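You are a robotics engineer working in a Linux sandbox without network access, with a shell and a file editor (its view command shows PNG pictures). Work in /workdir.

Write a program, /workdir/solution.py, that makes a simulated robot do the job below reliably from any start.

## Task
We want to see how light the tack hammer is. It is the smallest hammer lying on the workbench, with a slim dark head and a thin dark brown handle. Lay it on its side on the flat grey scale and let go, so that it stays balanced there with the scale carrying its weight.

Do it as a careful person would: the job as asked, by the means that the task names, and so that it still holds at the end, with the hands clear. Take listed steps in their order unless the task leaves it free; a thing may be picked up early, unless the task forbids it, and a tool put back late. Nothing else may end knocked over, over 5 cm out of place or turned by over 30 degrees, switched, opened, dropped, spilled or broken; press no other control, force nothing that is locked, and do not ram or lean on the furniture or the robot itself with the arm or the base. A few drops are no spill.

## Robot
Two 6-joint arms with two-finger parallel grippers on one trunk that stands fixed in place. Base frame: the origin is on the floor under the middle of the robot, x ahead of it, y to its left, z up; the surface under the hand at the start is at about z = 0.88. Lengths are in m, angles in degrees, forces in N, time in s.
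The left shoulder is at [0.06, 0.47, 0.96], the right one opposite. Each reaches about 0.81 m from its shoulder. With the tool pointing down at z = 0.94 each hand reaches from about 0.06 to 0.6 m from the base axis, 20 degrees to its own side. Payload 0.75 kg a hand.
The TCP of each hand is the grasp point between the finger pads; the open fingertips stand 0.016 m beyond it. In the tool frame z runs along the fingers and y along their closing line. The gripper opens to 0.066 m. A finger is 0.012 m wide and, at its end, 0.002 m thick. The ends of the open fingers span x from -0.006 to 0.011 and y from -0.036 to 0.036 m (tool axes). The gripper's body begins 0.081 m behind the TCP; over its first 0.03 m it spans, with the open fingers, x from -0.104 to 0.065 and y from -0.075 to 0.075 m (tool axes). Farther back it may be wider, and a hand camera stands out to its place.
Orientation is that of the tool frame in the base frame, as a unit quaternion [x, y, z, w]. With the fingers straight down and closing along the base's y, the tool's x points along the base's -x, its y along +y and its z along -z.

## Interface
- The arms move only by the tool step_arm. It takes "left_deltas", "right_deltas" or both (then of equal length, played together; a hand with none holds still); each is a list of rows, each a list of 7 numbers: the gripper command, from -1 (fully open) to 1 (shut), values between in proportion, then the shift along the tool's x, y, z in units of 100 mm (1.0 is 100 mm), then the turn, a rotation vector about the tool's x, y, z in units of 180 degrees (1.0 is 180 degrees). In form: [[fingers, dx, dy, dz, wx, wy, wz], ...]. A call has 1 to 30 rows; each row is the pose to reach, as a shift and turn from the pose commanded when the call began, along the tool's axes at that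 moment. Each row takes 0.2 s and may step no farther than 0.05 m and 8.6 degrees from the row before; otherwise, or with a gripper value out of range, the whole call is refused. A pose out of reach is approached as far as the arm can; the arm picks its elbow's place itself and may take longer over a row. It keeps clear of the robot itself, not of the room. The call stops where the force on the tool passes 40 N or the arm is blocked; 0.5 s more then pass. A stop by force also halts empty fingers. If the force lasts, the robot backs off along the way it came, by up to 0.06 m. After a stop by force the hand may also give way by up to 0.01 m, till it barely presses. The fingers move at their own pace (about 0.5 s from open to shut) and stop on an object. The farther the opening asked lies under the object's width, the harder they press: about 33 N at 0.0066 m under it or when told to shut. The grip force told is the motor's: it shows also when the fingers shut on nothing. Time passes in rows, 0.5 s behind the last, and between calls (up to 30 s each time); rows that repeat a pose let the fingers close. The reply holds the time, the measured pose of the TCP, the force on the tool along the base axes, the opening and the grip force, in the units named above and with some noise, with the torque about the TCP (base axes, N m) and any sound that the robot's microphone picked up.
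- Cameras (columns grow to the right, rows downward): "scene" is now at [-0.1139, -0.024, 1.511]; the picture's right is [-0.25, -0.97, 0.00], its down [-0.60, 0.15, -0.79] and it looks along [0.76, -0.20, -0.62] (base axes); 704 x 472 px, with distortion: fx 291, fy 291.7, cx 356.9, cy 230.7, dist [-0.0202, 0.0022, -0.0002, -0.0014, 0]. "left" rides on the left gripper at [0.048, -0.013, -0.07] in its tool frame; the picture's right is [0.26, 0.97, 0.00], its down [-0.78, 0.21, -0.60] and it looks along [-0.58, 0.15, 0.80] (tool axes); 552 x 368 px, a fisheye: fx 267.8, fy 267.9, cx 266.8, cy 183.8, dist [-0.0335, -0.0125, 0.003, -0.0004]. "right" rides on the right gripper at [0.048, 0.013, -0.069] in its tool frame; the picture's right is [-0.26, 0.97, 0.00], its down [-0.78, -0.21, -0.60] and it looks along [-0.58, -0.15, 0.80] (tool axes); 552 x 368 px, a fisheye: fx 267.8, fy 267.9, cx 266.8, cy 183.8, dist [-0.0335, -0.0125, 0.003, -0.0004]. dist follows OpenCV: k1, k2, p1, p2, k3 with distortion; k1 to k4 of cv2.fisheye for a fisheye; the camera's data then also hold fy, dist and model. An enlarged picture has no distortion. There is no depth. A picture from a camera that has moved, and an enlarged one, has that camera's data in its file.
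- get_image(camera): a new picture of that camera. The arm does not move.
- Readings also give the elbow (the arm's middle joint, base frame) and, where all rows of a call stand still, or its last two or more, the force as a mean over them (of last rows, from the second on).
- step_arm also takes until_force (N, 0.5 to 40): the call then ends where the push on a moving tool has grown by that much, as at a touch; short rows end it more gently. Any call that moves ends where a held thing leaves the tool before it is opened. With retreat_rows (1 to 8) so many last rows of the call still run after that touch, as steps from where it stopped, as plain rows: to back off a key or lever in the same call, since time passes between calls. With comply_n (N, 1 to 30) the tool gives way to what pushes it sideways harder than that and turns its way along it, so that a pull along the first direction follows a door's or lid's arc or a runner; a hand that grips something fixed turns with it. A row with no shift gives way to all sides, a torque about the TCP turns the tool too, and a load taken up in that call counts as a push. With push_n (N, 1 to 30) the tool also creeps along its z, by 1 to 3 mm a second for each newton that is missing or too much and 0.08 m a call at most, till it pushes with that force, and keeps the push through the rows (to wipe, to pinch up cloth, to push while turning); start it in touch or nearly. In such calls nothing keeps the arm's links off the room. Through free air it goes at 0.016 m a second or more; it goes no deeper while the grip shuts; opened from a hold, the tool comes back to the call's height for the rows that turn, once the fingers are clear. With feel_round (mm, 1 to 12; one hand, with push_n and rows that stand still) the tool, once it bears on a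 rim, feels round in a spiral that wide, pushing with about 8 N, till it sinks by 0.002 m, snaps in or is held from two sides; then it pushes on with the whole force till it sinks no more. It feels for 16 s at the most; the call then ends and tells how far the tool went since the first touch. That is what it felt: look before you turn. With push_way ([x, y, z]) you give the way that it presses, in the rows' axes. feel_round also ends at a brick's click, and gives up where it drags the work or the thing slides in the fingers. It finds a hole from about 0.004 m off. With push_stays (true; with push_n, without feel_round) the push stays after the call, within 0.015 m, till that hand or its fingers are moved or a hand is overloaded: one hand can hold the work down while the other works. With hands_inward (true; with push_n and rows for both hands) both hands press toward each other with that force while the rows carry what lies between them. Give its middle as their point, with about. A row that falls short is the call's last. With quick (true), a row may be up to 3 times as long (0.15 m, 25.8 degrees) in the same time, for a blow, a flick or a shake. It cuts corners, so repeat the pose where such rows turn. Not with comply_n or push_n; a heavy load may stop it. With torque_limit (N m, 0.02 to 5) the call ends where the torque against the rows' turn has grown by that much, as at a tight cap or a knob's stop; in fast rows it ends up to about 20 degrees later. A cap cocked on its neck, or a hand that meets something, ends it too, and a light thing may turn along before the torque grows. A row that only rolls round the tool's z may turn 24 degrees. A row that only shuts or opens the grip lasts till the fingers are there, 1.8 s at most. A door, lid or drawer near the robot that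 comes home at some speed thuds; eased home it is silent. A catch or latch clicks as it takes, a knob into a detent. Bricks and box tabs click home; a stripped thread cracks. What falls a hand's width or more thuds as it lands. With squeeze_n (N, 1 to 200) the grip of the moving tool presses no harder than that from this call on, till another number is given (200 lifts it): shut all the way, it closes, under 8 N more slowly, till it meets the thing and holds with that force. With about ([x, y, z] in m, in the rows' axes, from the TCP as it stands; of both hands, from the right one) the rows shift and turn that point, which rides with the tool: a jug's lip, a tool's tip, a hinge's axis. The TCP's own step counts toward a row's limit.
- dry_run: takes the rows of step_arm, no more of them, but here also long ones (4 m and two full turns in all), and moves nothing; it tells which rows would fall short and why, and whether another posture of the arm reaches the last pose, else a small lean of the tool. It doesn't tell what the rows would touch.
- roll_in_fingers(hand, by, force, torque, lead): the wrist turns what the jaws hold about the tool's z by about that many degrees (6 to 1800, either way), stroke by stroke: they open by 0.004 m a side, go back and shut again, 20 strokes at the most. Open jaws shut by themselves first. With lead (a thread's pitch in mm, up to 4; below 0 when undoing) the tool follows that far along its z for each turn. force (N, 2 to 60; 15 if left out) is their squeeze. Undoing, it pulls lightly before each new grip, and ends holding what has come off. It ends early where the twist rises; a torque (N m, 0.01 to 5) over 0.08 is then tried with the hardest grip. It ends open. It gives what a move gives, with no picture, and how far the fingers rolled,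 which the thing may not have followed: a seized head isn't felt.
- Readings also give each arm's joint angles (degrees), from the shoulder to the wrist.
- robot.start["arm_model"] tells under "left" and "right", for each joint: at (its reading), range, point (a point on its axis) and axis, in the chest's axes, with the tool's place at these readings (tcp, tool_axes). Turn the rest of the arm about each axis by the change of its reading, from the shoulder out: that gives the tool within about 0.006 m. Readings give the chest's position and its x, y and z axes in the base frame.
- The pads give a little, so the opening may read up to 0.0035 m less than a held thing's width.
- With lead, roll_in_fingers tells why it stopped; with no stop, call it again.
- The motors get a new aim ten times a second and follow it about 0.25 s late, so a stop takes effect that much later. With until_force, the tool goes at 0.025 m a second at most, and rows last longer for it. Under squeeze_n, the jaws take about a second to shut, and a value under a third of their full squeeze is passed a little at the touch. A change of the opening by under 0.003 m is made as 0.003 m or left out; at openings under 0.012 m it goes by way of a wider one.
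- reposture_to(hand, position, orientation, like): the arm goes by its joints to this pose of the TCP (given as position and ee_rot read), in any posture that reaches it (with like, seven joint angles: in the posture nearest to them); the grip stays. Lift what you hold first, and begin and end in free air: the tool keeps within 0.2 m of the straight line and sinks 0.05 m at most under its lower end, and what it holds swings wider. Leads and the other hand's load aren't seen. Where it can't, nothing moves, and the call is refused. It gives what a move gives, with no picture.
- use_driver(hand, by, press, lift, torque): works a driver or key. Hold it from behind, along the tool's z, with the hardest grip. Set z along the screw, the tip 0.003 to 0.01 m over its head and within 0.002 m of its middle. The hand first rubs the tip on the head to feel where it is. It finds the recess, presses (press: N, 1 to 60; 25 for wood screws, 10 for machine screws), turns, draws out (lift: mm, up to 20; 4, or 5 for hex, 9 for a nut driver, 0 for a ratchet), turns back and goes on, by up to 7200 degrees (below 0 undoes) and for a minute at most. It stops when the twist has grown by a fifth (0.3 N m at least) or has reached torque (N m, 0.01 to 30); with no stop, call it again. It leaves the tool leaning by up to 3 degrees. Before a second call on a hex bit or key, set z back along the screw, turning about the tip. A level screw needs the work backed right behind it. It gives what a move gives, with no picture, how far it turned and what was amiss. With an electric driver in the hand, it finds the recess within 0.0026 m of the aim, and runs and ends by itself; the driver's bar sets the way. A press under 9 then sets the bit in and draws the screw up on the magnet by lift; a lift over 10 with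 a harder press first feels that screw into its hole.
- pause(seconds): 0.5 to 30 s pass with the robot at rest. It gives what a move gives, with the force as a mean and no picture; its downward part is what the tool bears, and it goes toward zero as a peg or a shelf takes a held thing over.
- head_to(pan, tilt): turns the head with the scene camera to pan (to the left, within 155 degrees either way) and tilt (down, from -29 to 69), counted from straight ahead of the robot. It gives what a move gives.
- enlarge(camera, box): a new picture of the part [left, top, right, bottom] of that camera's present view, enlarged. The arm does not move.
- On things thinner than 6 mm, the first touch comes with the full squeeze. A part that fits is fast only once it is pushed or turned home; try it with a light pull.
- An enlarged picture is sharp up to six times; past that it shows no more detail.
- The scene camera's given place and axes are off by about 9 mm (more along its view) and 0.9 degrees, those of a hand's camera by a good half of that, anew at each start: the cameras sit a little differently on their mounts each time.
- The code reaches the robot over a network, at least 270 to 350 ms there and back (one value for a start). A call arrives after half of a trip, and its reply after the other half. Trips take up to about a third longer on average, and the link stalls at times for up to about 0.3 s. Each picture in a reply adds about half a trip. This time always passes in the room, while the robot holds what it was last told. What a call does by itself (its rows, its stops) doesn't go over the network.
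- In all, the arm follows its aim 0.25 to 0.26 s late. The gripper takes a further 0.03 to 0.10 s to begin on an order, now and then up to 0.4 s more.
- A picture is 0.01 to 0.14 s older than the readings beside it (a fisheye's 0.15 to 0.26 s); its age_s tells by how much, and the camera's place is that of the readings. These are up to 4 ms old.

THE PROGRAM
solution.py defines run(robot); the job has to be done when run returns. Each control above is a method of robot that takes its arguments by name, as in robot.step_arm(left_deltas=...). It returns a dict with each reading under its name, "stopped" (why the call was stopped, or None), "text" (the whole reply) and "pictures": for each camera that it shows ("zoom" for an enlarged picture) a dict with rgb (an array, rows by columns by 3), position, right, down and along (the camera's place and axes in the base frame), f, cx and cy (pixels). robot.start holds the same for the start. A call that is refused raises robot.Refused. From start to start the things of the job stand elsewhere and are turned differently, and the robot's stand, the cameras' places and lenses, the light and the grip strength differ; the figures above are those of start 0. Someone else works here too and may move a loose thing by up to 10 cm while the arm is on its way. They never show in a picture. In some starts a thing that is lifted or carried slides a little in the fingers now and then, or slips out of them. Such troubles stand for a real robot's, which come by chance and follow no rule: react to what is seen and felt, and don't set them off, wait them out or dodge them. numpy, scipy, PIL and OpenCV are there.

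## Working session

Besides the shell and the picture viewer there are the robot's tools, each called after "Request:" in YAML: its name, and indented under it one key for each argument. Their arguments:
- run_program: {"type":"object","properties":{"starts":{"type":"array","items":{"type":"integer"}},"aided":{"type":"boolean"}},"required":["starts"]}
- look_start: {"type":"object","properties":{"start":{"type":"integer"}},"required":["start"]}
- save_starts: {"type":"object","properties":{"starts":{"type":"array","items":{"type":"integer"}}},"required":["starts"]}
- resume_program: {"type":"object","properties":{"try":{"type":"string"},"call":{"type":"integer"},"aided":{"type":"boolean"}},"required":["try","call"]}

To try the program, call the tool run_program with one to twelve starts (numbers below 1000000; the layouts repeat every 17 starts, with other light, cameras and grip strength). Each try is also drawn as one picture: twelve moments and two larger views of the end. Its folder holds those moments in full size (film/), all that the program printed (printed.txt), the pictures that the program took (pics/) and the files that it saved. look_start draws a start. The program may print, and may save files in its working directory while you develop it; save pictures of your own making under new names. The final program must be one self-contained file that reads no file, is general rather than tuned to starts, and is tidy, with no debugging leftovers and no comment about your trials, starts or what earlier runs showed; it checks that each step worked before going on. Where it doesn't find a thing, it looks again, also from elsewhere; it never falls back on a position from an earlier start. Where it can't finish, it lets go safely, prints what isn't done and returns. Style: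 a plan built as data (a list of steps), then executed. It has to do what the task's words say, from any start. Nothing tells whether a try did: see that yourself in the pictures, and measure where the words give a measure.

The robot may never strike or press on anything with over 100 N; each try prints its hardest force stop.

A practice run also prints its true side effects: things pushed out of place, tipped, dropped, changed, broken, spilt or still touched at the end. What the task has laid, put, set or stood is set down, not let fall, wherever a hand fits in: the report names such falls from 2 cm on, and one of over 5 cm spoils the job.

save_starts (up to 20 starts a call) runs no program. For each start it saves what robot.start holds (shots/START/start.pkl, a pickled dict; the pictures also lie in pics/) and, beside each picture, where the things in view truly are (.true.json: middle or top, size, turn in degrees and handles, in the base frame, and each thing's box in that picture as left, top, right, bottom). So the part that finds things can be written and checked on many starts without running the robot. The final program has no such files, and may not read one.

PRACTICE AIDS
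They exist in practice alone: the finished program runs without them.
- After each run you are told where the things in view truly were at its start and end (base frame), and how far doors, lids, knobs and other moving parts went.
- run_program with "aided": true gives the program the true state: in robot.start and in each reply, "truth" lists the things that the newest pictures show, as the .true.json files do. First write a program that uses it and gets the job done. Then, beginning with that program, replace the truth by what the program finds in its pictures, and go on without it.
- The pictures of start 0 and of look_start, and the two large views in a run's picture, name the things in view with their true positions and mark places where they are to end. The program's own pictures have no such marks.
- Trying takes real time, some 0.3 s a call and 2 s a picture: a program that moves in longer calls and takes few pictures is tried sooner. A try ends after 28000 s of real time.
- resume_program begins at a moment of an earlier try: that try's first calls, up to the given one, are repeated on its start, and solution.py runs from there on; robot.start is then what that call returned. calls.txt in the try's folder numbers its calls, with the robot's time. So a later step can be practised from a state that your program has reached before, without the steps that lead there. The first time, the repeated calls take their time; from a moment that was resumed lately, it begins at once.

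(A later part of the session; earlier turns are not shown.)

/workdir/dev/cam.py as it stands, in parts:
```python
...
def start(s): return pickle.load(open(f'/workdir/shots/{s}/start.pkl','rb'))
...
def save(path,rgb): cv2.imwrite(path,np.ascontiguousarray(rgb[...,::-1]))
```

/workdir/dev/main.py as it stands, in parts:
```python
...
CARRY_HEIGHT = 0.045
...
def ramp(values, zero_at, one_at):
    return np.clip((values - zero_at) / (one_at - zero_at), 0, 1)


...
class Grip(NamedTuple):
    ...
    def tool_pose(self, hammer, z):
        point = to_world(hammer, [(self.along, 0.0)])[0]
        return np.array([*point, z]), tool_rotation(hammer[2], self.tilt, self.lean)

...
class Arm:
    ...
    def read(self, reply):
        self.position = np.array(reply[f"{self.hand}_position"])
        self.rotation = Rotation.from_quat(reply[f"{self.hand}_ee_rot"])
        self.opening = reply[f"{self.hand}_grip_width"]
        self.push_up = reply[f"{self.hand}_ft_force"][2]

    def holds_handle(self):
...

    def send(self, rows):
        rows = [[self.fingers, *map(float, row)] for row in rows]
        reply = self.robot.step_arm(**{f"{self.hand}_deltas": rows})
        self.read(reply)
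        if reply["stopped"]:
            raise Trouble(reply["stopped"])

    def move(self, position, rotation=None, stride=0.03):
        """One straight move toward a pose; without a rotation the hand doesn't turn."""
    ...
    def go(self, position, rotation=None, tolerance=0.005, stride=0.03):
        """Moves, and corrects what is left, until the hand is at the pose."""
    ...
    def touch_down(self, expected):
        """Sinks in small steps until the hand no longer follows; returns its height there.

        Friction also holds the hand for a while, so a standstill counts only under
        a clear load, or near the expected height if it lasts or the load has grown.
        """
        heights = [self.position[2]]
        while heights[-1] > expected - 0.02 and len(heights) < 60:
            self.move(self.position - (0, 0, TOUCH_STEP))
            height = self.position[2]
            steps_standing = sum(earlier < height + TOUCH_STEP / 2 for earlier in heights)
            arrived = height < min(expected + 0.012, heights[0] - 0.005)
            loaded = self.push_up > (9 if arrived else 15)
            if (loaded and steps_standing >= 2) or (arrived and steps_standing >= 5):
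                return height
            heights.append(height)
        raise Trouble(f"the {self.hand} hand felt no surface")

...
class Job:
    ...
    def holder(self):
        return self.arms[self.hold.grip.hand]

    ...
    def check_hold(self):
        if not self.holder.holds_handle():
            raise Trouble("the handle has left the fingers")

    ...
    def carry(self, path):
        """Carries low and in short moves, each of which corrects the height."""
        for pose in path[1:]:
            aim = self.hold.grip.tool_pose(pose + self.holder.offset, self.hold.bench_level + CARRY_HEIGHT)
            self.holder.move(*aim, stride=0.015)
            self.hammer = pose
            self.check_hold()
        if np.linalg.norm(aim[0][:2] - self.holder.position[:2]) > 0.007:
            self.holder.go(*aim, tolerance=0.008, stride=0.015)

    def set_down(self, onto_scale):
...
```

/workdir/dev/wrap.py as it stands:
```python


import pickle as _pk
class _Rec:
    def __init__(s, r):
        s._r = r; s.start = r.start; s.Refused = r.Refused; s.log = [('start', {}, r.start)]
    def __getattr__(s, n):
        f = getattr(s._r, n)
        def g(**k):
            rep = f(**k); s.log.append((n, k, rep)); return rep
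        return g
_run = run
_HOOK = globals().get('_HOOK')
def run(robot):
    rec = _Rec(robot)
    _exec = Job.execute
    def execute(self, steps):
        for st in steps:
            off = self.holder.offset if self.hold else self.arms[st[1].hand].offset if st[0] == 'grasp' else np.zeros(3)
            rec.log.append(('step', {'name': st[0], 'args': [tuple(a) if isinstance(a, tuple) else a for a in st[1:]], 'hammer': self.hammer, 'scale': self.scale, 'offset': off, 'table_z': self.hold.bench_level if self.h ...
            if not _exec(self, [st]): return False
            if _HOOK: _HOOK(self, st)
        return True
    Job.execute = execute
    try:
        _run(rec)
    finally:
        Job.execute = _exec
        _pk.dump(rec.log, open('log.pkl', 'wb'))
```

```bash
cd /workdir && cat > dev/t_dip.py <<'EOF'
import sys,pickle,glob; sys.path.insert(0,'/workdir/dev')
import numpy as np
from scipy.spatial.transform import Rotation as R
np.set_printoptions(precision=1, suppress=True, linewidth=200, floatmode='fixed')
def rows(path):
    log=pickle.load(open(path,'rb')); last=dict(log[0][2]); step=None
    for n,k,r in log[1:]:
        if n=='step': step=k; continue
        if n=='step_arm':
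            h='left' if 'left_deltas' in k else 'right'; rw=np.array(k[h+'_deltas']); rot=R.from_quat(last[h+'_ee_rot'])
            p=np.array(r[h+'_position']); w=p-0.2*R.from_quat(r[h+'_ee_rot']).apply([0,0,1])-(0.06,0.47 if h=='left' else -0.47,0.96)
            yield dict(step=step['name'],h=h,cmd=rot.apply(rw[-1,1:4])*100,got=(p-last[h+'_position'])*1000,z=(p[2]-step['table_z'])*1000,F=np.array(r[h+'_ft_force']),spare=606-1000*np.linalg.norm(w),q=np.array(r[h+'_joint angles']),dq=np.array(r[h+'_joint angles'])-last[h+'_joint angles'],n=len(rw),t=r['t'])
        last.update(r)
if __name__=='__main__':
    for x in rows(f'/workdir/runs/{sys.argv[1]}/log.pkl'):
        if x['step'] in ('lift','carry'): print(f"{x['t']:.0f} {x['step'][:4]} {x['h'][0]} cmd{x['cmd']} ez{x['got'][2]-x['cmd'][2]:+5.1f} z{x['z']:3.0f} sp{x['spare']:3.0f} F{x['F'].round().astype(int)} dq{x['dq']}")
EOF
python dev/t_dip.py 007_start206; python dev/t_dip.py 007_start212
```

```text
102 lift l cmd[ 0.0  0.0 42.2] ez-31.4 z 11 sp142 F[  0   1 -12] dq[ 0.2 -0.6  0.0 -2.2  4.1  4.9 -4.8]
104 lift l cmd[ 0.0  0.0 31.4] ez -0.0 z 42 sp133 F[  1   0 -12] dq[ 0.1 -2.3  0.0 -2.9  2.5  4.5 -3.6]
105 carr l cmd[  0.9 -16.7   3.0] ez +5.9 z 51 sp134 F[ 15 -14  -4] dq[ 0.2 -0.7  0.0  0.5  1.0 -5.7 -3.5]
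106 carr l cmd[ -5.9 -10.7  -5.9] ez +2.2 z 47 sp136 F[ 13 -14  -2] dq[ 0.2 -0.1  0.0  0.6  3.1 -2.2 -6.4]
108 carr l cmd[ -4.0 -12.5  -2.2] ez +0.3 z 45 sp138 F[ 0  1 -6] dq[ 0.4  0.0  0.0  0.3  3.0 -1.9 -6.2]
109 carr l cmd[ -1.2 -12.9  -0.3] ez +4.9 z 50 sp135 F[-7  4 -5] dq[ 0.1  0.0  0.0 -0.6  4.2 -1.7 -7.9]
110 carr l cmd[ -3.4 -11.9  -4.9] ez+10.5 z 55 sp132 F[-11  13  -3] dq[ 0.0  0.0  0.0 -0.9  4.0 -1.0 -7.5]
111 carr l cmd[ -6.2 -12.1 -10.5] ez +0.8 z 46 sp131 F[-12  12  -2] dq[ 0.3  1.3  0.0 -0.5  5.0 -0.8 -7.9]
112 carr l cmd[ -4.3 -10.6  -0.8] ez -0.2 z 45 sp128 F[-12  13  -2] dq[ 0.2  0.7  0.0 -1.0  5.1 -0.4 -8.6]
114 carr l cmd[-4.9 -9.3  0.2] ez +0.5 z 45 sp124 F[-13  13  -4] dq[ 0.0  0.7  0.0 -1.2  4.5  0.3 -7.6]
115 carr l cmd[ -7.2 -10.2  -0.5] ez +1.1 z 46 sp121 F[-9  9 -1] dq[ 0.0  0.6  0.0 -1.0  6.3  1.0 -9.8]
116 carr l cmd[-4.9 -9.5 -1.1] ez -1.2 z 44 sp117 F[-13  13  -3] dq[ 0.1  1.0  0.0 -1.3  3.5  0.7 -6.5]
118 carr l cmd[ -8.1 -10.6   1.2] ez +0.3 z 45 sp110 F[-11  12  -2] dq[ 0.1  1.1  0.0 -2.0  5.0  2.4 -8.4]
119 carr l cmd[-6.8 -8.8 -0.3] ez +0.5 z 45 sp105 F[-13  14  -3] dq[ 0.3  0.9  0.0 -1.7  3.0  2.0 -6.4]
120 carr l cmd[-6.5 -8.6 -0.5] ez -0.0 z 45 sp102 F[-15  14  -4] dq[ 0.0  0.9  0.0 -1.3  3.9  2.0 -6.7]
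122 carr l cmd[-6.1 -9.5  0.0] ez +0.4 z 45 sp 93 F[-4  5  1] dq[ 0.4  1.6  0.0 -2.9  2.1  3.1 -5.2]
123 carr l cmd[ -7.5 -25.0  -0.4] ez -1.9 z 43 sp 83 F[-14  16  -5] dq[ 2.7  2.5  0.0 -3.7 -1.7  0.0  3.5]
124 carr l cmd[ -6.0 -26.1   1.9] ez +1.0 z 46 sp 68 F[-15  18  -4] dq[ 2.3  3.2  0.0 -6.1 -2.4  1.9  4.3]
126 carr l cmd[ -8.1 -27.5  -1.0] ez -0.9 z 44 sp 52 F[-15  20  -5] dq[ 2.5  4.0  0.0 -6.7 -2.3  1.7  4.8]
127 carr l cmd[ -8.0 -25.3   0.9] ez +1.4 z 46 sp 33 F[-15  24  -6] dq[  2.2   5.2   0.0 -10.1  -2.7   4.5   4.1]
129 carr l cmd[-21.3   1.5  -1.4] ez-28.0 z 17 sp 46 F[ 18 -25  -2] dq[ 1.8 -1.1  0.0  6.8 -0.3 -3.9  0.8]
131 carr l cmd[-19.7  -0.2  28.0] ez +1.7 z 47 sp 55 F[ 16 -25  -2] dq[ 1.8 -5.2  0.0  4.8 -0.7 -2.5  2.0]
132 carr l cmd[ -6.9 -18.8  -1.7] ez+26.2 z 71 sp 46 F[-12  23  -7] dq[ 1.8  0.2  0.0 -4.4 -1.8  1.5  2.9]
133 carr l cmd[ -4.1 -22.0 -26.2] ez -0.9 z 44 sp 27 F[-13  27  -6] dq[  1.5   8.1   0.0 -10.6  -2.1   4.4   3.1]
90 lift l cmd[ 0.0  0.0 43.2] ez-28.6 z 13 sp117 F[  1   1 -11] dq[ 0.1 -0.3  0.0 -3.1  1.5  6.1 -2.1]
92 lift l cmd[ 0.0 -0.0 28.6] ez +0.5 z 42 sp107 F[  0   1 -11] dq[ 0.0 -1.8  0.0 -2.9  0.5  4.5 -1.3]
93 carr l cmd[ -5.3 -13.7   2.5] ez +5.3 z 50 sp111 F[ 15 -13  -3] dq[ 1.0 -1.3  0.0  1.1  0.5 -3.6 -3.5]
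94 carr l cmd[-8.9 -9.9 -5.3] ez +2.5 z 47 sp114 F[ 17 -14  -2] dq[ 0.9 -0.3  0.0  1.0  1.8 -1.2 -5.6]
96 carr l cmd[ -5.9 -10.4  -2.5] ez +1.1 z 46 sp116 F[11 -8 -4] dq[ 0.8 -0.2  0.0  0.5  1.7 -1.5 -5.6]
97 carr l cmd[-5.5 -8.7 -1.1] ez +1.1 z 46 sp116 F[10 -9 -2] dq[ 0.3  0.0  0.0  0.1  2.1 -0.6 -5.5]
98 carr l cmd[ -7.0 -11.0  -1.1] ez +0.2 z 45 sp117 F[10 -8 -1] dq[ 0.6  0.0  0.0  0.2  1.9 -0.6 -6.1]
100 carr l cmd[ -7.7 -12.1  -0.2] ez +0.8 z 46 sp116 F[-6  5 -8] dq[ 1.3  0.0  0.0 -0.1  1.6 -0.3 -5.0]
101 carr l cmd[-4.1 -7.7 -0.8] ez +4.6 z 50 sp115 F[-9 10 -6] dq[ 0.3  0.0  0.0 -0.7  2.1  0.1 -5.6]
102 carr l cmd[-7.8 -9.4 -4.6] ez +5.0 z 50 sp114 F[-9 10 -3] dq[ 0.5  0.0  0.0 -0.1  2.4  0.1 -6.3]
104 carr l cmd[-8.2 -9.6 -5.0] ez +2.2 z 47 sp112 F[-13  14  -5] dq[ 0.7  0.6  0.0 -0.5  2.0  0.2 -5.7]
105 carr l cmd[-8.3 -7.9 -2.2] ez -0.4 z 45 sp112 F[-12  15  -6] dq[ 0.6  0.3  0.0 -0.1  1.9  0.2 -5.9]
106 carr l cmd[-8.6 -8.6  0.4] ez +0.3 z 45 sp108 F[-13  15  -4] dq[ 0.7  0.7  0.0 -1.2  1.7  1.2 -5.3]
108 carr l cmd[-9.8 -7.0 -0.3] ez -0.7 z 44 sp108 F[-8 11 -3] dq[ 0.7  0.2  0.0 -0.1  1.7  0.4 -5.3]
109 carr l cmd[-9.5 -7.7  0.7] ez -0.6 z 44 sp106 F[-9 12 -3] dq[ 0.8  0.4  0.0 -0.6  1.9  1.1 -5.3]
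110 carr l cmd[-8.4 -6.0  0.6] ez +0.5 z 45 sp103 F[-13  15  -6] dq[ 0.4  0.4  0.0 -0.9  1.8  1.2 -6.1]
111 carr l cmd[-9.6 -5.9 -0.5] ez +0.5 z 45 sp100 F[-12  15  -5] dq[ 0.8  0.6  0.0 -1.1  1.1  1.7 -4.6]
113 carr l cmd[  4.5 -27.1  -0.5] ez -0.1 z 45 sp 80 F[-12  16  -5] dq[ 1.7  4.6  0.0 -7.4 -0.7  2.6  2.1]
114 carr l cmd[  7.0 -29.0   0.1] ez -0.7 z 44 sp 56 F[-15  20  -6] dq[ 1.3  5.8  0.0 -9.9 -0.6  3.0  2.3]
115 carr l cmd[  4.5 -27.9   0.7] ez -2.0 z 43 sp 30 F[-16  24  -7] dq[  1.3   7.8   0.0 -13.8  -0.8   6.1   2.9]
118 carr l cmd[ 7.3 28.9  2.0] ez-20.5 z 24 sp 43 F[ 19 -25  -1] dq[-1.9 -2.4  0.0  7.6  0.3 -2.5 -2.7]
119 carr l cmd[ 9.3 31.8 20.5] ez +1.2 z 46 sp 63 F[ 16 -21   0] dq[-3.3 -7.4  0.0  9.4  2.0 -3.4 -4.5]
```

```bash
cd /workdir && cat > dev/t_dip2.py <<'EOF'
import sys,pickle,glob; sys.path.insert(0,'/workdir/dev')
import numpy as np, main as M
from scipy.spatial.transform import Rotation as R
np.set_printoptions(precision=1, suppress=True, linewidth=200, floatmode='fixed')
def rows(path):
    log=pickle.load(open(path,'rb')); last=dict(log[0][2]); step=None
    for n,k,r in log[1:]:
        if n=='step': step=k; continue
        if n=='step_arm' and step['name']=='carry':
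            h='left' if 'left_deltas' in k else 'right'; rw=np.array(k[h+'_deltas'])[-1]; rot=R.from_quat(last[h+'_ee_rot']); p0=np.array(last[h+'_position'])
            sh=np.array((0.06,0.47 if h=='left' else -0.47,0.96))
            cmd=rot.apply(rw[1:4])*0.1; rot1=rot*R.from_rotvec(rw[4:]*np.pi)
            w0=p0-0.2*rot.apply([0,0,1])-sh; w1=p0+cmd-0.2*rot1.apply([0,0,1])-sh
            out=w0[:2]/np.linalg.norm(w0[:2])
            p=np.array(r[h+'_position'])
            yield path[14:-8],r['t'],[(np.linalg.norm(w1[:2])-np.linalg.norm(w0[:2]))*1000, np.array(last[h+'_ft_force'][:2])@out, last[h+'_ft_force'][2], cmd[2]*1000, (p[2]-p0[2]-cmd[2])*1000, (p[2]-step['table_z'])*1000, 606-np.linalg.norm(w0)*1000, np.array(r[h+'_ft_force'][:2])@out]
        last.update(r)
if __name__=='__main__':
    D=[x for p in sorted(sum((glob.glob(f'/workdir/runs/{p}*/log.pkl') for p in sys.argv[1:]),[])) for x in rows(p)]
    A=np.array([d[2] for d in D]); np.save('/tmp/dip.npy',A); print(len(A),'dr Fr0 Fz0 cmdz ez z spare Fr1')
    for d in D:
        if d[2][5]<36: print(d[0],round(d[1]),np.array(d[2]))
    for lo,hi in ((-50,-15),(-15,-8),(-8,-3),(-3,3),(3,8),(8,15),(15,50)):
        s=f'dr {lo:3d}..{hi:3d}'
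        for a,b in ((-50,-12),(-12,-4),(-4,4),(4,12),(12,50)):
            m=(A[:,0]>lo)&(A[:,0]<=hi)&(A[:,1]>a)&(A[:,1]<=b)
            s+=f' | n{m.sum():3d} {A[m,4].mean():5.1f} [{A[m,4].min():4.0f},{A[m,4].max():3.0f}]' if m.any() else ' | '+' '*21
        print(s)
EOF
python dev/t_dip2.py 004 005 006 007 008
```

```text
713 dr Fr0 Fz0 cmdz ez z spare Fr1
004_start101 119 [-41.7   9.3   4.1   1.6 -21.2  23.8  30.6  26.5]
005_start106 132 [-37.1 -21.8  -6.4  -1.1 -16.4  28.6  23.0  29.4]
005_start108 56 [ -1.6 -17.4  -2.2  -6.2 -34.4  10.6   0.7  36.8]
005_start108 62 [-26.9 -10.4   0.0   9.9 -25.7  19.3   0.6  38.1]
005_start112 124 [-22.9 -14.4  -7.9   2.4 -10.4  34.6  35.5  28.2]
005_start113 45 [-35.1 -16.3  -6.6   4.2 -11.7  33.3  35.6  25.6]
005_start113 130 [-11.5 -13.8  -8.8   6.1  -9.5  35.5  35.4  31.9]
005_start114 116 [-37.6 -34.7  -8.1  -1.2 -20.0  25.0  19.3  31.0]
006_start201 57 [ -5.2  16.0   2.0   6.7 -17.3  27.7  48.1  30.3]
006_start204 49 [ -4.2 -12.9  -3.7  -2.3  -9.4  35.6  55.9  14.4]
006_start204 50 [ -3.9  14.4   1.2   9.4 -10.4  34.6  60.0  23.2]
007_start206 129 [-13.5 -28.3  -5.6  -1.4 -28.0  17.0  32.8  31.4]
007_start211 118 [ -7.4   9.4   1.5   2.4 -13.2  31.8  74.6  22.1]
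007_start212 118 [-19.1 -29.0  -7.4   2.0 -20.5  24.5  29.6  31.2]
007_start213 116 [ -5.5  -2.4   0.9  -0.4 -14.6  30.4  49.0  21.2]
007_start214 201 [-19.2 -21.5  -7.6   3.5 -15.1  29.9  27.4  29.2]
007_start215 133 [-13.0 -23.2  -3.9  -1.8 -22.1  22.9  52.3  19.2]
008_start216 264 [-29.8 -29.0  -9.7  -0.6 -14.1  30.9  19.5  32.4]
008_start217 92 [ -8.7 -29.8  -6.9   0.3 -16.0  29.0  41.3  27.3]
008_start217 217 [ -8.0 -27.9  -6.2   0.9 -13.9  31.1  52.4  23.7]
008_start219 89 [ -5.8 -25.4  -5.1  -0.1 -10.6  34.4  45.1  17.2]
008_start219 91 [-11.1  17.2   1.3  10.6 -12.6  32.4  47.6  27.9]
dr -50..-15 | n  8 -14.4 [ -21, -7] | n  6  -5.5 [ -26,  3] | n 14   5.3 [   2,  7] | n  1 -21.2 [ -21,-21] | n 71   0.9 [  -1,  3]
dr -15.. -8 | n  4 -18.9 [ -28, -9] | n  1   0.5 [   0,  0] | n 17   5.2 [   1,  7] | n  1   0.3 [   0,  0] | n 70   0.0 [ -13,  2]
dr  -8.. -3 | n  6  -8.1 [ -14, -2] | n  1  -3.0 [  -3, -3] | n  7   2.4 [ -15,  6] | n  1 -13.2 [ -13,-13] | n 77  -0.3 [ -17,  3]
dr  -3..  3 | n 37  -0.7 [ -34, 10] | n  3   6.7 [   5,  8] | n  8   0.1 [  -9,  5] | n  7   1.9 [  -1,  6] | n106   0.1 [  -9,  5]
dr   3..  8 | n 57   0.5 [  -2,  8] | n 14  11.0 [   5, 16] | n  9   9.1 [   5, 18] | n  5   5.6 [   2,  8] | n 14   4.6 [  -1,  9]
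dr   8.. 15 | n 86   0.6 [  -2, 10] | n  8  11.5 [  -2, 19] | n  5  18.9 [  16, 21] | n  2  13.5 [  13, 14] | n  5  13.7 [   7, 26]
dr  15.. 50 | n 55   0.3 [  -2,  6] | n  2  12.9 [  10, 15] |                       |                       | n  5  16.7 [  12, 26]
```

```bash
cd /workdir && python - <<'EOF'
p='dev/main.py'; s=open(p).read()
def rep(old,new):
    global s
    assert s.count(old)==1,(s.count(old),old); s=s.replace(old,new)
rep('''        self.push_up = reply[f"{self.hand}_ft_force"][2]
''','''        self.force = np.array(reply[f"{self.hand}_ft_force"])
''')
rep('''            loaded = self.push_up > (9 if arrived else 15)
''','''            loaded = self.force[2] > (9 if arrived else 15)
''')
rep('''    def send(self, rows):
''','''    def sag_toward(self, position, rotation):
        """How far the hand will sink: drawn back after a stretch, the elbow yields before the shoulder."""
        now, then = ((tcp - axes.apply([0, 0, self.hand_length]) - self.shoulder)[:2]
                     for tcp, axes in ((self.position, self.rotation), (position, rotation)))
        drawn_back = np.linalg.norm(now) - np.linalg.norm(then)
        drag = -self.force[:2] @ now / np.linalg.norm(now)
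        return 0.018 * ramp(drawn_back, 0.0, 0.01) * ramp(drag, 0, 20)

    def send(self, rows):
''')
rep('''        for pose in path[1:]:
            aim = self.hold.grip.tool_pose(pose + self.holder.offset, self.hold.bench_level + CARRY_HEIGHT)
            self.holder.move(*aim, stride=0.015)
            self.hammer = pose
            self.check_hold()
        if np.linalg.norm(aim[0][:2] - self.holder.position[:2]) > 0.007:
            self.holder.go(*aim, tolerance=0.008, stride=0.015)
''','''        arm, height = self.holder, self.hold.bench_level + CARRY_HEIGHT
        for pose in path[1:]:
            position, rotation = self.hold.grip.tool_pose(pose + arm.offset, height)
            arm.move(position + (0, 0, arm.sag_toward(position, rotation)), rotation, stride=0.015)
            self.hammer = pose
            self.check_hold()
        if np.linalg.norm((position - arm.position)[:2]) > 0.007:
            arm.go(position, rotation, tolerance=0.008, stride=0.015)
''')
open(p,'w').write(s)
EOF
cat > dev/hook_fake3.py <<'EOF'


_state = {'n': 0, 'rng': None}
def _HOOK(job, step):
    if _state['rng'] is None:
        _state['rng'] = np.random.default_rng(int(abs(job.robot.start['left_position'][0]) * 1e4))
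    rng = _state['rng']
    if _state['n'] == 0 and step[0] == 'grasp':
        a, r = rng.uniform(-np.pi, np.pi), rng.uniform(0.03, 0.08)
        d = np.array([r * np.cos(a), r * np.sin(a), rng.uniform(-0.2, 0.2)]); job.scale = job.scale + d; print('FAKE scale', d.round(3)); _state['n'] += 1
EOF
cat dev/main.py dev/hook_fake3.py dev/wrap.py > solution.py && python -c "import solution"
```

```text
(no output)
```

Request:
run_program:
  starts: [222,223,226,227,228,229,230,235]

```text
start 222: the program ran to its end; ended at 119 s after 93 calls; force stops 0; side effects: none; picture: runs/009_start222/film.png
truly, at the start (base frame, m): tack hammer middle [0.542, 0.123, 0.89], turned -90.0 degrees; bench scale middle [0.396, -0.073, 0.889], turned 80.0 degrees; bench scale tare button middle [0.49, -0.033, 0.899], slid to -0.0 (shut 0.0, open 0.002); tack tray middle [0.56, 0.7, 0.891], turned -90.0 degrees; finishing tool drawer middle [0.479, -0.31, 0.746], slid to 0.0 (shut 0.0, open 0.36); gripping tool drawer middle [0.479, 0.69, 0.746], slid to 0.0 (shut 0.0, open 0.36); oil dish middle [0.395, -0.515, 0.894], turned -90.0 degrees; dowel middle [0.674, 0.713, 0.889], turned 89.0 degrees; dowel middle [0.674, 0.659, 0.889], turned 99.0 degrees; dowel tray middle [0.68, 0.7, 0.891], turned -90.0 degrees; dowel middle [0.686, 0.74, 0.889], turned 84.0 degrees; dowel middle [0.686, 0.686, 0.889], turned 94.0 degrees
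truly, at the end (base frame, m): tack hammer middle [0.443, -0.124, 0.908], turned -129.0 degrees; bench scale middle [0.396, -0.073, 0.889], turned 80.0 degrees; oil dish middle [0.395, -0.515, 0.894], turned -90.0 degrees; sanding block middle [0.305, -0.61, 0.895], turned -78.0 degrees; steel bench block middle [0.485, -0.63, 0.892], turned -84.0 degrees; vice jaw middle [0.235, -0.8, 0.949], slid to 0.0 (shut 0.0, open 0.08); finishing tool drawer middle [0.479, -0.31, 0.746], slid to 0.0 (shut 0.0, open 0.36); vice screw bar middle [0.16, -0.8, 0.926], turned to 0.0 degrees (shut 0.0, open 200.0); tack tray middle [0.56, 0.7, 0.891], turned -90.0 degrees
truly, parts that move: bench scale tare button slides from 0 (shut) to 2 (open) mm: -0 at the start, -0 to -0 on the way, -0 at the end; finishing tool drawer slides from 0 (shut) to 360 (open) mm: 0 at the start, 0 to 0 on the way, 0 at the end; gripping tool drawer slides from 0 (shut) to 360 (open) mm: 0 at the start, 0 to 0 on the way, 0 at the end; vice jaw slides from 0 (shut) to 80 (open) mm: 0 at the start, 0 to 0 on the way, 0 at the end; vice screw bar turns from 0 (shut) to 200 (open) degrees: 0 at the start, 0 to 0 on the way, 0 at the end; measuring tool drawer slides from 0 (shut) to 360 (open) mm: 0 at the start, 0 to 0 on the way, 0 at the end
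FAKE scale [ 0.026 -0.031 -0.139]
the scale has moved
done: the tack hammer lies on the scale

start 223: the program ran to its end; ended at 114 s after 86 calls; force stops 0; side effects: none; picture: runs/009_start223/film.png
truly, at the start (base frame, m): tack hammer middle [0.542, 0.173, 0.89], turned -90.0 degrees; bench scale middle [0.347, -0.123, 0.889], turned -76.0 degrees; bench scale tare button middle [0.277, -0.197, 0.899], slid to -0.0 (shut 0.0, open 0.002); tack tray middle [0.56, 0.75, 0.891], turned -90.0 degrees; gripping tool drawer middle [0.479, 0.74, 0.746], slid to 0.0 (shut 0.0, open 0.36); finishing tool drawer middle [0.479, -0.26, 0.746], slid to 0.0 (shut 0.0, open 0.36); oil dish middle [0.395, -0.465, 0.894], turned -90.0 degrees; dowel middle [0.674, 0.709, 0.889], turned 99.0 degrees; dowel middle [0.674, 0.763, 0.889], turned 89.0 degrees; dowel tray middle [0.68, 0.75, 0.891], turned -90.0 degrees; dowel middle [0.686, 0.736, 0.889], turned 94.0 degrees; dowel middle [0.686, 0.79, 0.889], turned 84.0 degrees; sanding block middle [0.305, -0.56, 0.895], turned -78.0 degrees
truly, at the end (base frame, m): tack hammer middle [0.361, -0.182, 0.907], turned -167.0 degrees; bench scale middle [0.347, -0.123, 0.889], turned -76.0 degrees; oil dish middle [0.395, -0.465, 0.894], turned -90.0 degrees; sanding block middle [0.305, -0.56, 0.895], turned -78.0 degrees; bench scale tare button middle [0.277, -0.197, 0.899], slid to -0.0 (shut 0.0, open 0.002); steel bench block middle [0.485, -0.58, 0.892], turned -84.0 degrees; vice jaw middle [0.235, -0.75, 0.949], slid to 0.0 (shut 0.0, open 0.08); vice screw bar middle [0.16, -0.75, 0.926], turned to 0.0 degrees (shut 0.0, open 200.0); finishing tool drawer middle [0.479, -0.26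, 0.746], slid to 0.0 (shut 0.0, open 0.36); measuring tool drawer middle [0.479, 0.24, 0.746], slid to 0.0 (shut 0.0, open 0.36); pine block middle [0.56, -0.73, 0.924], turned -94.0 degrees
truly, parts that move: bench scale tare button slides from 0 (shut) to 2 (open) mm: -0 at the start, -0 to -0 on the way, -0 at the end; gripping tool drawer slides from 0 (shut) to 360 (open) mm: 0 at the start, 0 to 0 on the way, 0 at the end; finishing tool drawer slides from 0 (shut) to 360 (open) mm: 0 at the start, 0 to 0 on the way, 0 at the end; measuring tool drawer slides from 0 (shut) to 360 (open) mm: 0 at the start, 0 to 0 on the way, 0 at the end; vice jaw slides from 0 (shut) to 80 (open) mm: 0 at the start, 0 to 0 on the way, 0 at the end; vice screw bar turns from 0 (shut) to 200 (open) degrees: 0 at the start, 0 to 0 on the way, 0 at the end
FAKE scale [-0.005  0.035 -0.12 ]
the scale has moved
done: the tack hammer lies on the scale

start 226: the program ran to its end; ended at 193 s after 149 calls; force stops 0; side effects: none; picture: runs/009_start226/film.png
truly, at the start (base frame, m): tack hammer middle [0.542, 0.173, 0.89], turned -90.0 degrees; bench scale middle [0.34, -0.147, 0.889], turned 170.0 degrees; bench scale tare button middle [0.301, -0.053, 0.899], slid to -0.0 (shut 0.0, open 0.002); measuring tool drawer middle [0.479, 0.24, 0.746], slid to 0.0 (shut 0.0, open 0.36); oil dish middle [0.395, -0.465, 0.894], turned -90.0 degrees; finishing tool drawer middle [0.479, -0.26, 0.746], slid to 0.0 (shut 0.0, open 0.36)
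truly, at the end (base frame, m): tack hammer middle [0.392, -0.108, 0.907], turned -45.0 degrees; bench scale middle [0.34, -0.147, 0.889], turned 170.0 degrees; oil dish middle [0.395, -0.465, 0.894], turned -90.0 degrees; sanding block middle [0.305, -0.56, 0.895], turned -78.0 degrees; steel bench block middle [0.485, -0.58, 0.892], turned -84.0 degrees; vice jaw middle [0.235, -0.75, 0.949], slid to 0.0 (shut 0.0, open 0.08); vice screw bar middle [0.16, -0.75, 0.926], turned to 0.0 degrees (shut 0.0, open 200.0); bench scale tare button middle [0.301, -0.053, 0.899], slid to -0.0 (shut 0.0, open 0.002); finishing tool drawer middle [0.479, -0.26, 0.746], slid to 0.0 (shut 0.0, open 0.36); measuring tool drawer middle [0.479, 0.24, 0.746], slid to 0.0 (shut 0.0, open 0.36); pine block middle [0.56, -0.73, 0.924], turned -94.0 degrees
truly, parts that move: bench scale tare button slides from 0 (shut) to 2 (open) mm: -0 at the start, -0 to -0 on the way, -0 at the end; measuring tool drawer slides from 0 (shut) to 360 (open) mm: 0 at the start, 0 to 0 on the way, 0 at the end; finishing tool drawer slides from 0 (shut) to 360 (open) mm: 0 at the start, 0 to 0 on the way, 0 at the end; vice jaw slides from 0 (shut) to 80 (open) mm: 0 at the start, 0 to 0 on the way, 0 at the end; vice screw bar turns from 0 (shut) to 200 (open) degrees: 0 at the start, 0 to 0 on the way, 0 at the end
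FAKE scale [-0.015  0.07   0.09 ]
the scale has moved
stopped in row 3 (left hand): the held thing left the tool; the commanded pose is now the measured one
done: the tack hammer lies on the scale

start 227: the program ran to its end; ended at 192 s after 157 calls; force stops 0; side effects: none; picture: runs/009_start227/film.png
truly, at the start (base frame, m): tack hammer middle [0.542, 0.123, 0.89], turned -90.0 degrees; bench scale middle [0.466, -0.066, 0.889], turned -82.0 degrees; bench scale tare button middle [0.389, -0.133, 0.899], slid to -0.0 (shut 0.0, open 0.002); measuring tool drawer middle [0.479, 0.19, 0.746], slid to 0.0 (shut 0.0, open 0.36); finishing tool drawer middle [0.479, -0.31, 0.746], slid to 0.0 (shut 0.0, open 0.36); oil dish middle [0.395, -0.515, 0.894], turned -90.0 degrees
truly, at the end (base frame, m): tack hammer middle [0.541, -0.041, 0.907], turned -59.0 degrees; bench scale middle [0.466, -0.066, 0.889], turned -82.0 degrees; oil dish middle [0.395, -0.515, 0.894], turned -90.0 degrees; sanding block middle [0.305, -0.61, 0.895], turned -78.0 degrees; steel bench block middle [0.485, -0.63, 0.892], turned -84.0 degrees; bench scale tare button middle [0.389, -0.133, 0.899], slid to -0.0 (shut 0.0, open 0.002); vice jaw middle [0.235, -0.8, 0.949], slid to 0.0 (shut 0.0, open 0.08); finishing tool drawer middle [0.479, -0.31, 0.746], slid to 0.0 (shut 0.0, open 0.36); vice screw bar middle [0.16, -0.8, 0.926], turned to 0.0 degrees (shut 0.0, open 200.0)
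truly, parts that move: bench scale tare button slides from 0 (shut) to 2 (open) mm: -0 at the start, -0 to -0 on the way, -0 at the end; measuring tool drawer slides from 0 (shut) to 360 (open) mm: 0 at the start, 0 to 0 on the way, 0 at the end; finishing tool drawer slides from 0 (shut) to 360 (open) mm: 0 at the start, 0 to 0 on the way, 0 at the end; vice jaw slides from 0 (shut) to 80 (open) mm: 0 at the start, 0 to 0 on the way, 0 at the end; vice screw bar turns from 0 (shut) to 200 (open) degrees: 0 at the start, 0 to 0 on the way, 0 at the end
FAKE scale [-0.    -0.038  0.012]
the scale has moved
done: the tack hammer lies on the scale

start 228: the program ran to its end; ended at 113 s after 90 calls; force stops 0; side effects: none; picture: runs/009_start228/film.png
truly, at the start (base frame, m): tack hammer middle [0.542, 0.173, 0.89], turned -90.0 degrees; bench scale middle [0.487, -0.015, 0.889], turned -62.0 degrees; bench scale tare button middle [0.437, -0.104, 0.899], slid to -0.0 (shut 0.0, open 0.002); measuring tool drawer middle [0.479, 0.24, 0.746], slid to 0.0 (shut 0.0, open 0.36); finishing tool drawer middle [0.479, -0.26, 0.746], slid to 0.0 (shut 0.0, open 0.36); started spike middle [0.77, 0.16, 0.991], turned -90.0 degrees; half-driven nail middle [0.77, 0.32, 0.97], turned -90.0 degrees; oil dish middle [0.395, -0.465, 0.894], turned -90.0 degrees; started dowel middle [0.77, 0.045, 0.977], turned -90.0 degrees
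truly, at the end (base frame, m): tack hammer middle [0.532, -0.069, 0.907], turned -135.0 degrees; bench scale middle [0.487, -0.015, 0.889], turned -62.0 degrees; oil dish middle [0.395, -0.465, 0.894], turned -90.0 degrees; sanding block middle [0.305, -0.56, 0.895], turned -78.0 degrees; steel bench block middle [0.485, -0.58, 0.892], turned -84.0 degrees; vice jaw middle [0.235, -0.75, 0.949], slid to 0.0 (shut 0.0, open 0.08); vice screw bar middle [0.16, -0.75, 0.926], turned to 0.0 degrees (shut 0.0, open 200.0); bench scale tare button middle [0.437, -0.104, 0.899], slid to -0.0 (shut 0.0, open 0.002); finishing tool drawer middle [0.479, -0.26, 0.746], slid to 0.0 (shut 0.0, open 0.36); measuring tool drawer middle [0.479, 0.24, 0.746], slid to 0.0 (shut 0.0, open 0.36); pine block middle [0.56, -0.73, 0.924], turned -94.0 degrees
truly, parts that move: bench scale tare button slides from 0 (shut) to 2 (open) mm: -0 at the start, -0 to -0 on the way, -0 at the end; measuring tool drawer slides from 0 (shut) to 360 (open) mm: 0 at the start, 0 to 0 on the way, 0 at the end; finishing tool drawer slides from 0 (shut) to 360 (open) mm: 0 at the start, 0 to 0 on the way, 0 at the end; vice jaw slides from 0 (shut) to 80 (open) mm: 0 at the start, 0 to 0 on the way, 0 at the end; vice screw bar turns from 0 (shut) to 200 (open) degrees: 0 at the start, 0 to 0 on the way, 0 at the end
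FAKE scale [0.038 0.024 0.039]
the scale has moved
done: the tack hammer lies on the scale

start 229: the program ran to its end; ended at 105 s after 81 calls; force stops 0; side effects: none; picture: runs/009_start229/film.png
truly, at the start (base frame, m): tack hammer middle [0.542, 0.173, 0.89], turned -90.0 degrees; bench scale middle [0.397, 0.005, 0.889], turned -85.0 degrees; bench scale tare button middle [0.317, -0.058, 0.899], slid to -0.0 (shut 0.0, open 0.002); measuring tool drawer middle [0.479, 0.24, 0.746], slid to 0.0 (shut 0.0, open 0.36); finishing tool drawer middle [0.479, -0.26, 0.746], slid to 0.0 (shut 0.0, open 0.36); oil dish middle [0.395, -0.465, 0.894], turned -90.0 degrees; started spike middle [0.77, 0.16, 0.991], turned -90.0 degrees
truly, at the end (base frame, m): tack hammer middle [0.417, -0.049, 0.907], turned -174.0 degrees; bench scale middle [0.398, 0.005, 0.889], turned -85.0 degrees; oil dish middle [0.395, -0.465, 0.894], turned -90.0 degrees; sanding block middle [0.305, -0.56, 0.895], turned -78.0 degrees; steel bench block middle [0.485, -0.58, 0.892], turned -84.0 degrees; vice jaw middle [0.235, -0.75, 0.949], slid to 0.0 (shut 0.0, open 0.08); vice screw bar middle [0.16, -0.75, 0.926], turned to 0.0 degrees (shut 0.0, open 200.0); bench scale tare button middle [0.318, -0.058, 0.899], slid to -0.0 (shut 0.0, open 0.002); finishing tool drawer middle [0.479, -0.26, 0.746], slid to 0.0 (shut 0.0, open 0.36); measuring tool drawer middle [0.479, 0.24, 0.746], slid to 0.0 (shut 0.0, open 0.36); pine block middle [0.56, -0.73, 0.924], turned -94.0 degrees
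truly, parts that move: bench scale tare button slides from 0 (shut) to 2 (open) mm: -0 at the start, -0 to -0 on the way, -0 at the end; measuring tool drawer slides from 0 (shut) to 360 (open) mm: 0 at the start, 0 to 0 on the way, 0 at the end; finishing tool drawer slides from 0 (shut) to 360 (open) mm: 0 at the start, 0 to 0 on the way, 0 at the end; vice jaw slides from 0 (shut) to 80 (open) mm: 0 at the start, 0 to 0 on the way, 0 at the end; vice screw bar turns from 0 (shut) to 200 (open) degrees: 0 at the start, 0 to 0 on the way, 0 at the end
FAKE scale [-0.043  0.021  0.182]
the scale has moved
done: the tack hammer lies on the scale

start 230: the program ran to its end; ended at 119 s after 89 calls; force stops 0; side effects: none; picture: runs/009_start230/film.png
truly, at the start (base frame, m): tack hammer middle [0.542, 0.123, 0.89], turned -90.0 degrees; bench scale middle [0.318, -0.038, 0.889], turned -2.0 degrees; bench scale tare button middle [0.37, -0.126, 0.899], slid to -0.0 (shut 0.0, open 0.002); finishing tool drawer middle [0.479, -0.31, 0.746], slid to 0.0 (shut 0.0, open 0.36); measuring tool drawer middle [0.479, 0.19, 0.746], slid to 0.0 (shut 0.0, open 0.36); oil dish middle [0.395, -0.515, 0.894], turned -90.0 degrees
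truly, at the end (base frame, m): tack hammer middle [0.381, -0.037, 0.907], turned -90.0 degrees; bench scale middle [0.318, -0.038, 0.889], turned -2.0 degrees; oil dish middle [0.395, -0.515, 0.894], turned -90.0 degrees; sanding block middle [0.305, -0.61, 0.895], turned -78.0 degrees; steel bench block middle [0.485, -0.63, 0.892], turned -84.0 degrees; bench scale tare button middle [0.37, -0.126, 0.899], slid to -0.0 (shut 0.0, open 0.002); vice jaw middle [0.235, -0.8, 0.949], slid to 0.0 (shut 0.0, open 0.08); finishing tool drawer middle [0.479, -0.31, 0.746], slid to 0.0 (shut 0.0, open 0.36); vice screw bar middle [0.16, -0.8, 0.926], turned to 0.0 degrees (shut 0.0, open 200.0); tack tray middle [0.56, 0.7, 0.891], turned -90.0 degrees
truly, parts that move: bench scale tare button slides from 0 (shut) to 2 (open) mm: -0 at the start, -0 to -0 on the way, -0 at the end; finishing tool drawer slides from 0 (shut) to 360 (open) mm: 0 at the start, 0 to 0 on the way, 0 at the end; measuring tool drawer slides from 0 (shut) to 360 (open) mm: 0 at the start, 0 to 0 on the way, 0 at the end; vice jaw slides from 0 (shut) to 80 (open) mm: 0 at the start, 0 to 0 on the way, 0 at the end; vice screw bar turns from 0 (shut) to 200 (open) degrees: 0 at the start, 0 to 0 on the way, 0 at the end
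FAKE scale [-0.043 -0.064  0.171]
the scale has moved
done: the tack hammer lies on the scale

start 235: the program ran to its end; ended at 103 s after 81 calls; force stops 0; side effects: none; picture: runs/009_start235/film.png
truly, at the start (base frame, m): tack hammer middle [0.542, 0.173, 0.89], turned -90.0 degrees; bench scale middle [0.416, -0.029, 0.889], turned 1.0 degrees; bench scale tare button middle [0.473, -0.114, 0.899], slid to -0.0 (shut 0.0, open 0.002); measuring tool drawer middle [0.479, 0.24, 0.746], slid to 0.0 (shut 0.0, open 0.36); started spike middle [0.77, 0.16, 0.991], turned -90.0 degrees; finishing tool drawer middle [0.479, -0.26, 0.746], slid to 0.0 (shut 0.0, open 0.36); half-driven nail middle [0.77, 0.32, 0.97], turned -90.0 degrees; tall nail middle [0.77, 0.4, 0.982], turned -90.0 degrees; oil dish middle [0.395, -0.465, 0.894], turned -90.0 degrees; started dowel middle [0.77, 0.045, 0.977], turned -90.0 degrees
truly, at the end (base frame, m): tack hammer middle [0.483, -0.01, 0.907], turned -98.0 degrees; bench scale middle [0.416, -0.029, 0.889], turned 1.0 degrees; oil dish middle [0.395, -0.465, 0.894], turned -90.0 degrees; sanding block middle [0.305, -0.56, 0.895], turned -78.0 degrees; steel bench block middle [0.485, -0.58, 0.892], turned -84.0 degrees; vice jaw middle [0.235, -0.75, 0.949], slid to 0.0 (shut 0.0, open 0.08); vice screw bar middle [0.16, -0.75, 0.926], turned to 0.0 degrees (shut 0.0, open 200.0); bench scale tare button middle [0.473, -0.114, 0.899], slid to -0.0 (shut 0.0, open 0.002); finishing tool drawer middle [0.479, -0.26, 0.746], slid to 0.0 (shut 0.0, open 0.36); measuring tool drawer middle [0.479, 0.24, 0.746], slid to 0.0 (shut 0.0, open 0.36); pine block middle [0.56, -0.73, 0.924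], turned -94.0 degrees
truly, parts that move: bench scale tare button slides from 0 (shut) to 2 (open) mm: -0 at the start, -0 to -0 on the way, -0 at the end; measuring tool drawer slides from 0 (shut) to 360 (open) mm: 0 at the start, 0 to 0 on the way, 0 at the end; finishing tool drawer slides from 0 (shut) to 360 (open) mm: 0 at the start, 0 to 0 on the way, 0 at the end; vice jaw slides from 0 (shut) to 80 (open) mm: 0 at the start, 0 to 0 on the way, 0 at the end; vice screw bar turns from 0 (shut) to 200 (open) degrees: 0 at the start, 0 to 0 on the way, 0 at the end
FAKE scale [-0.045  0.028  0.091]
the scale has moved
done: the tack hammer lies on the scale
```

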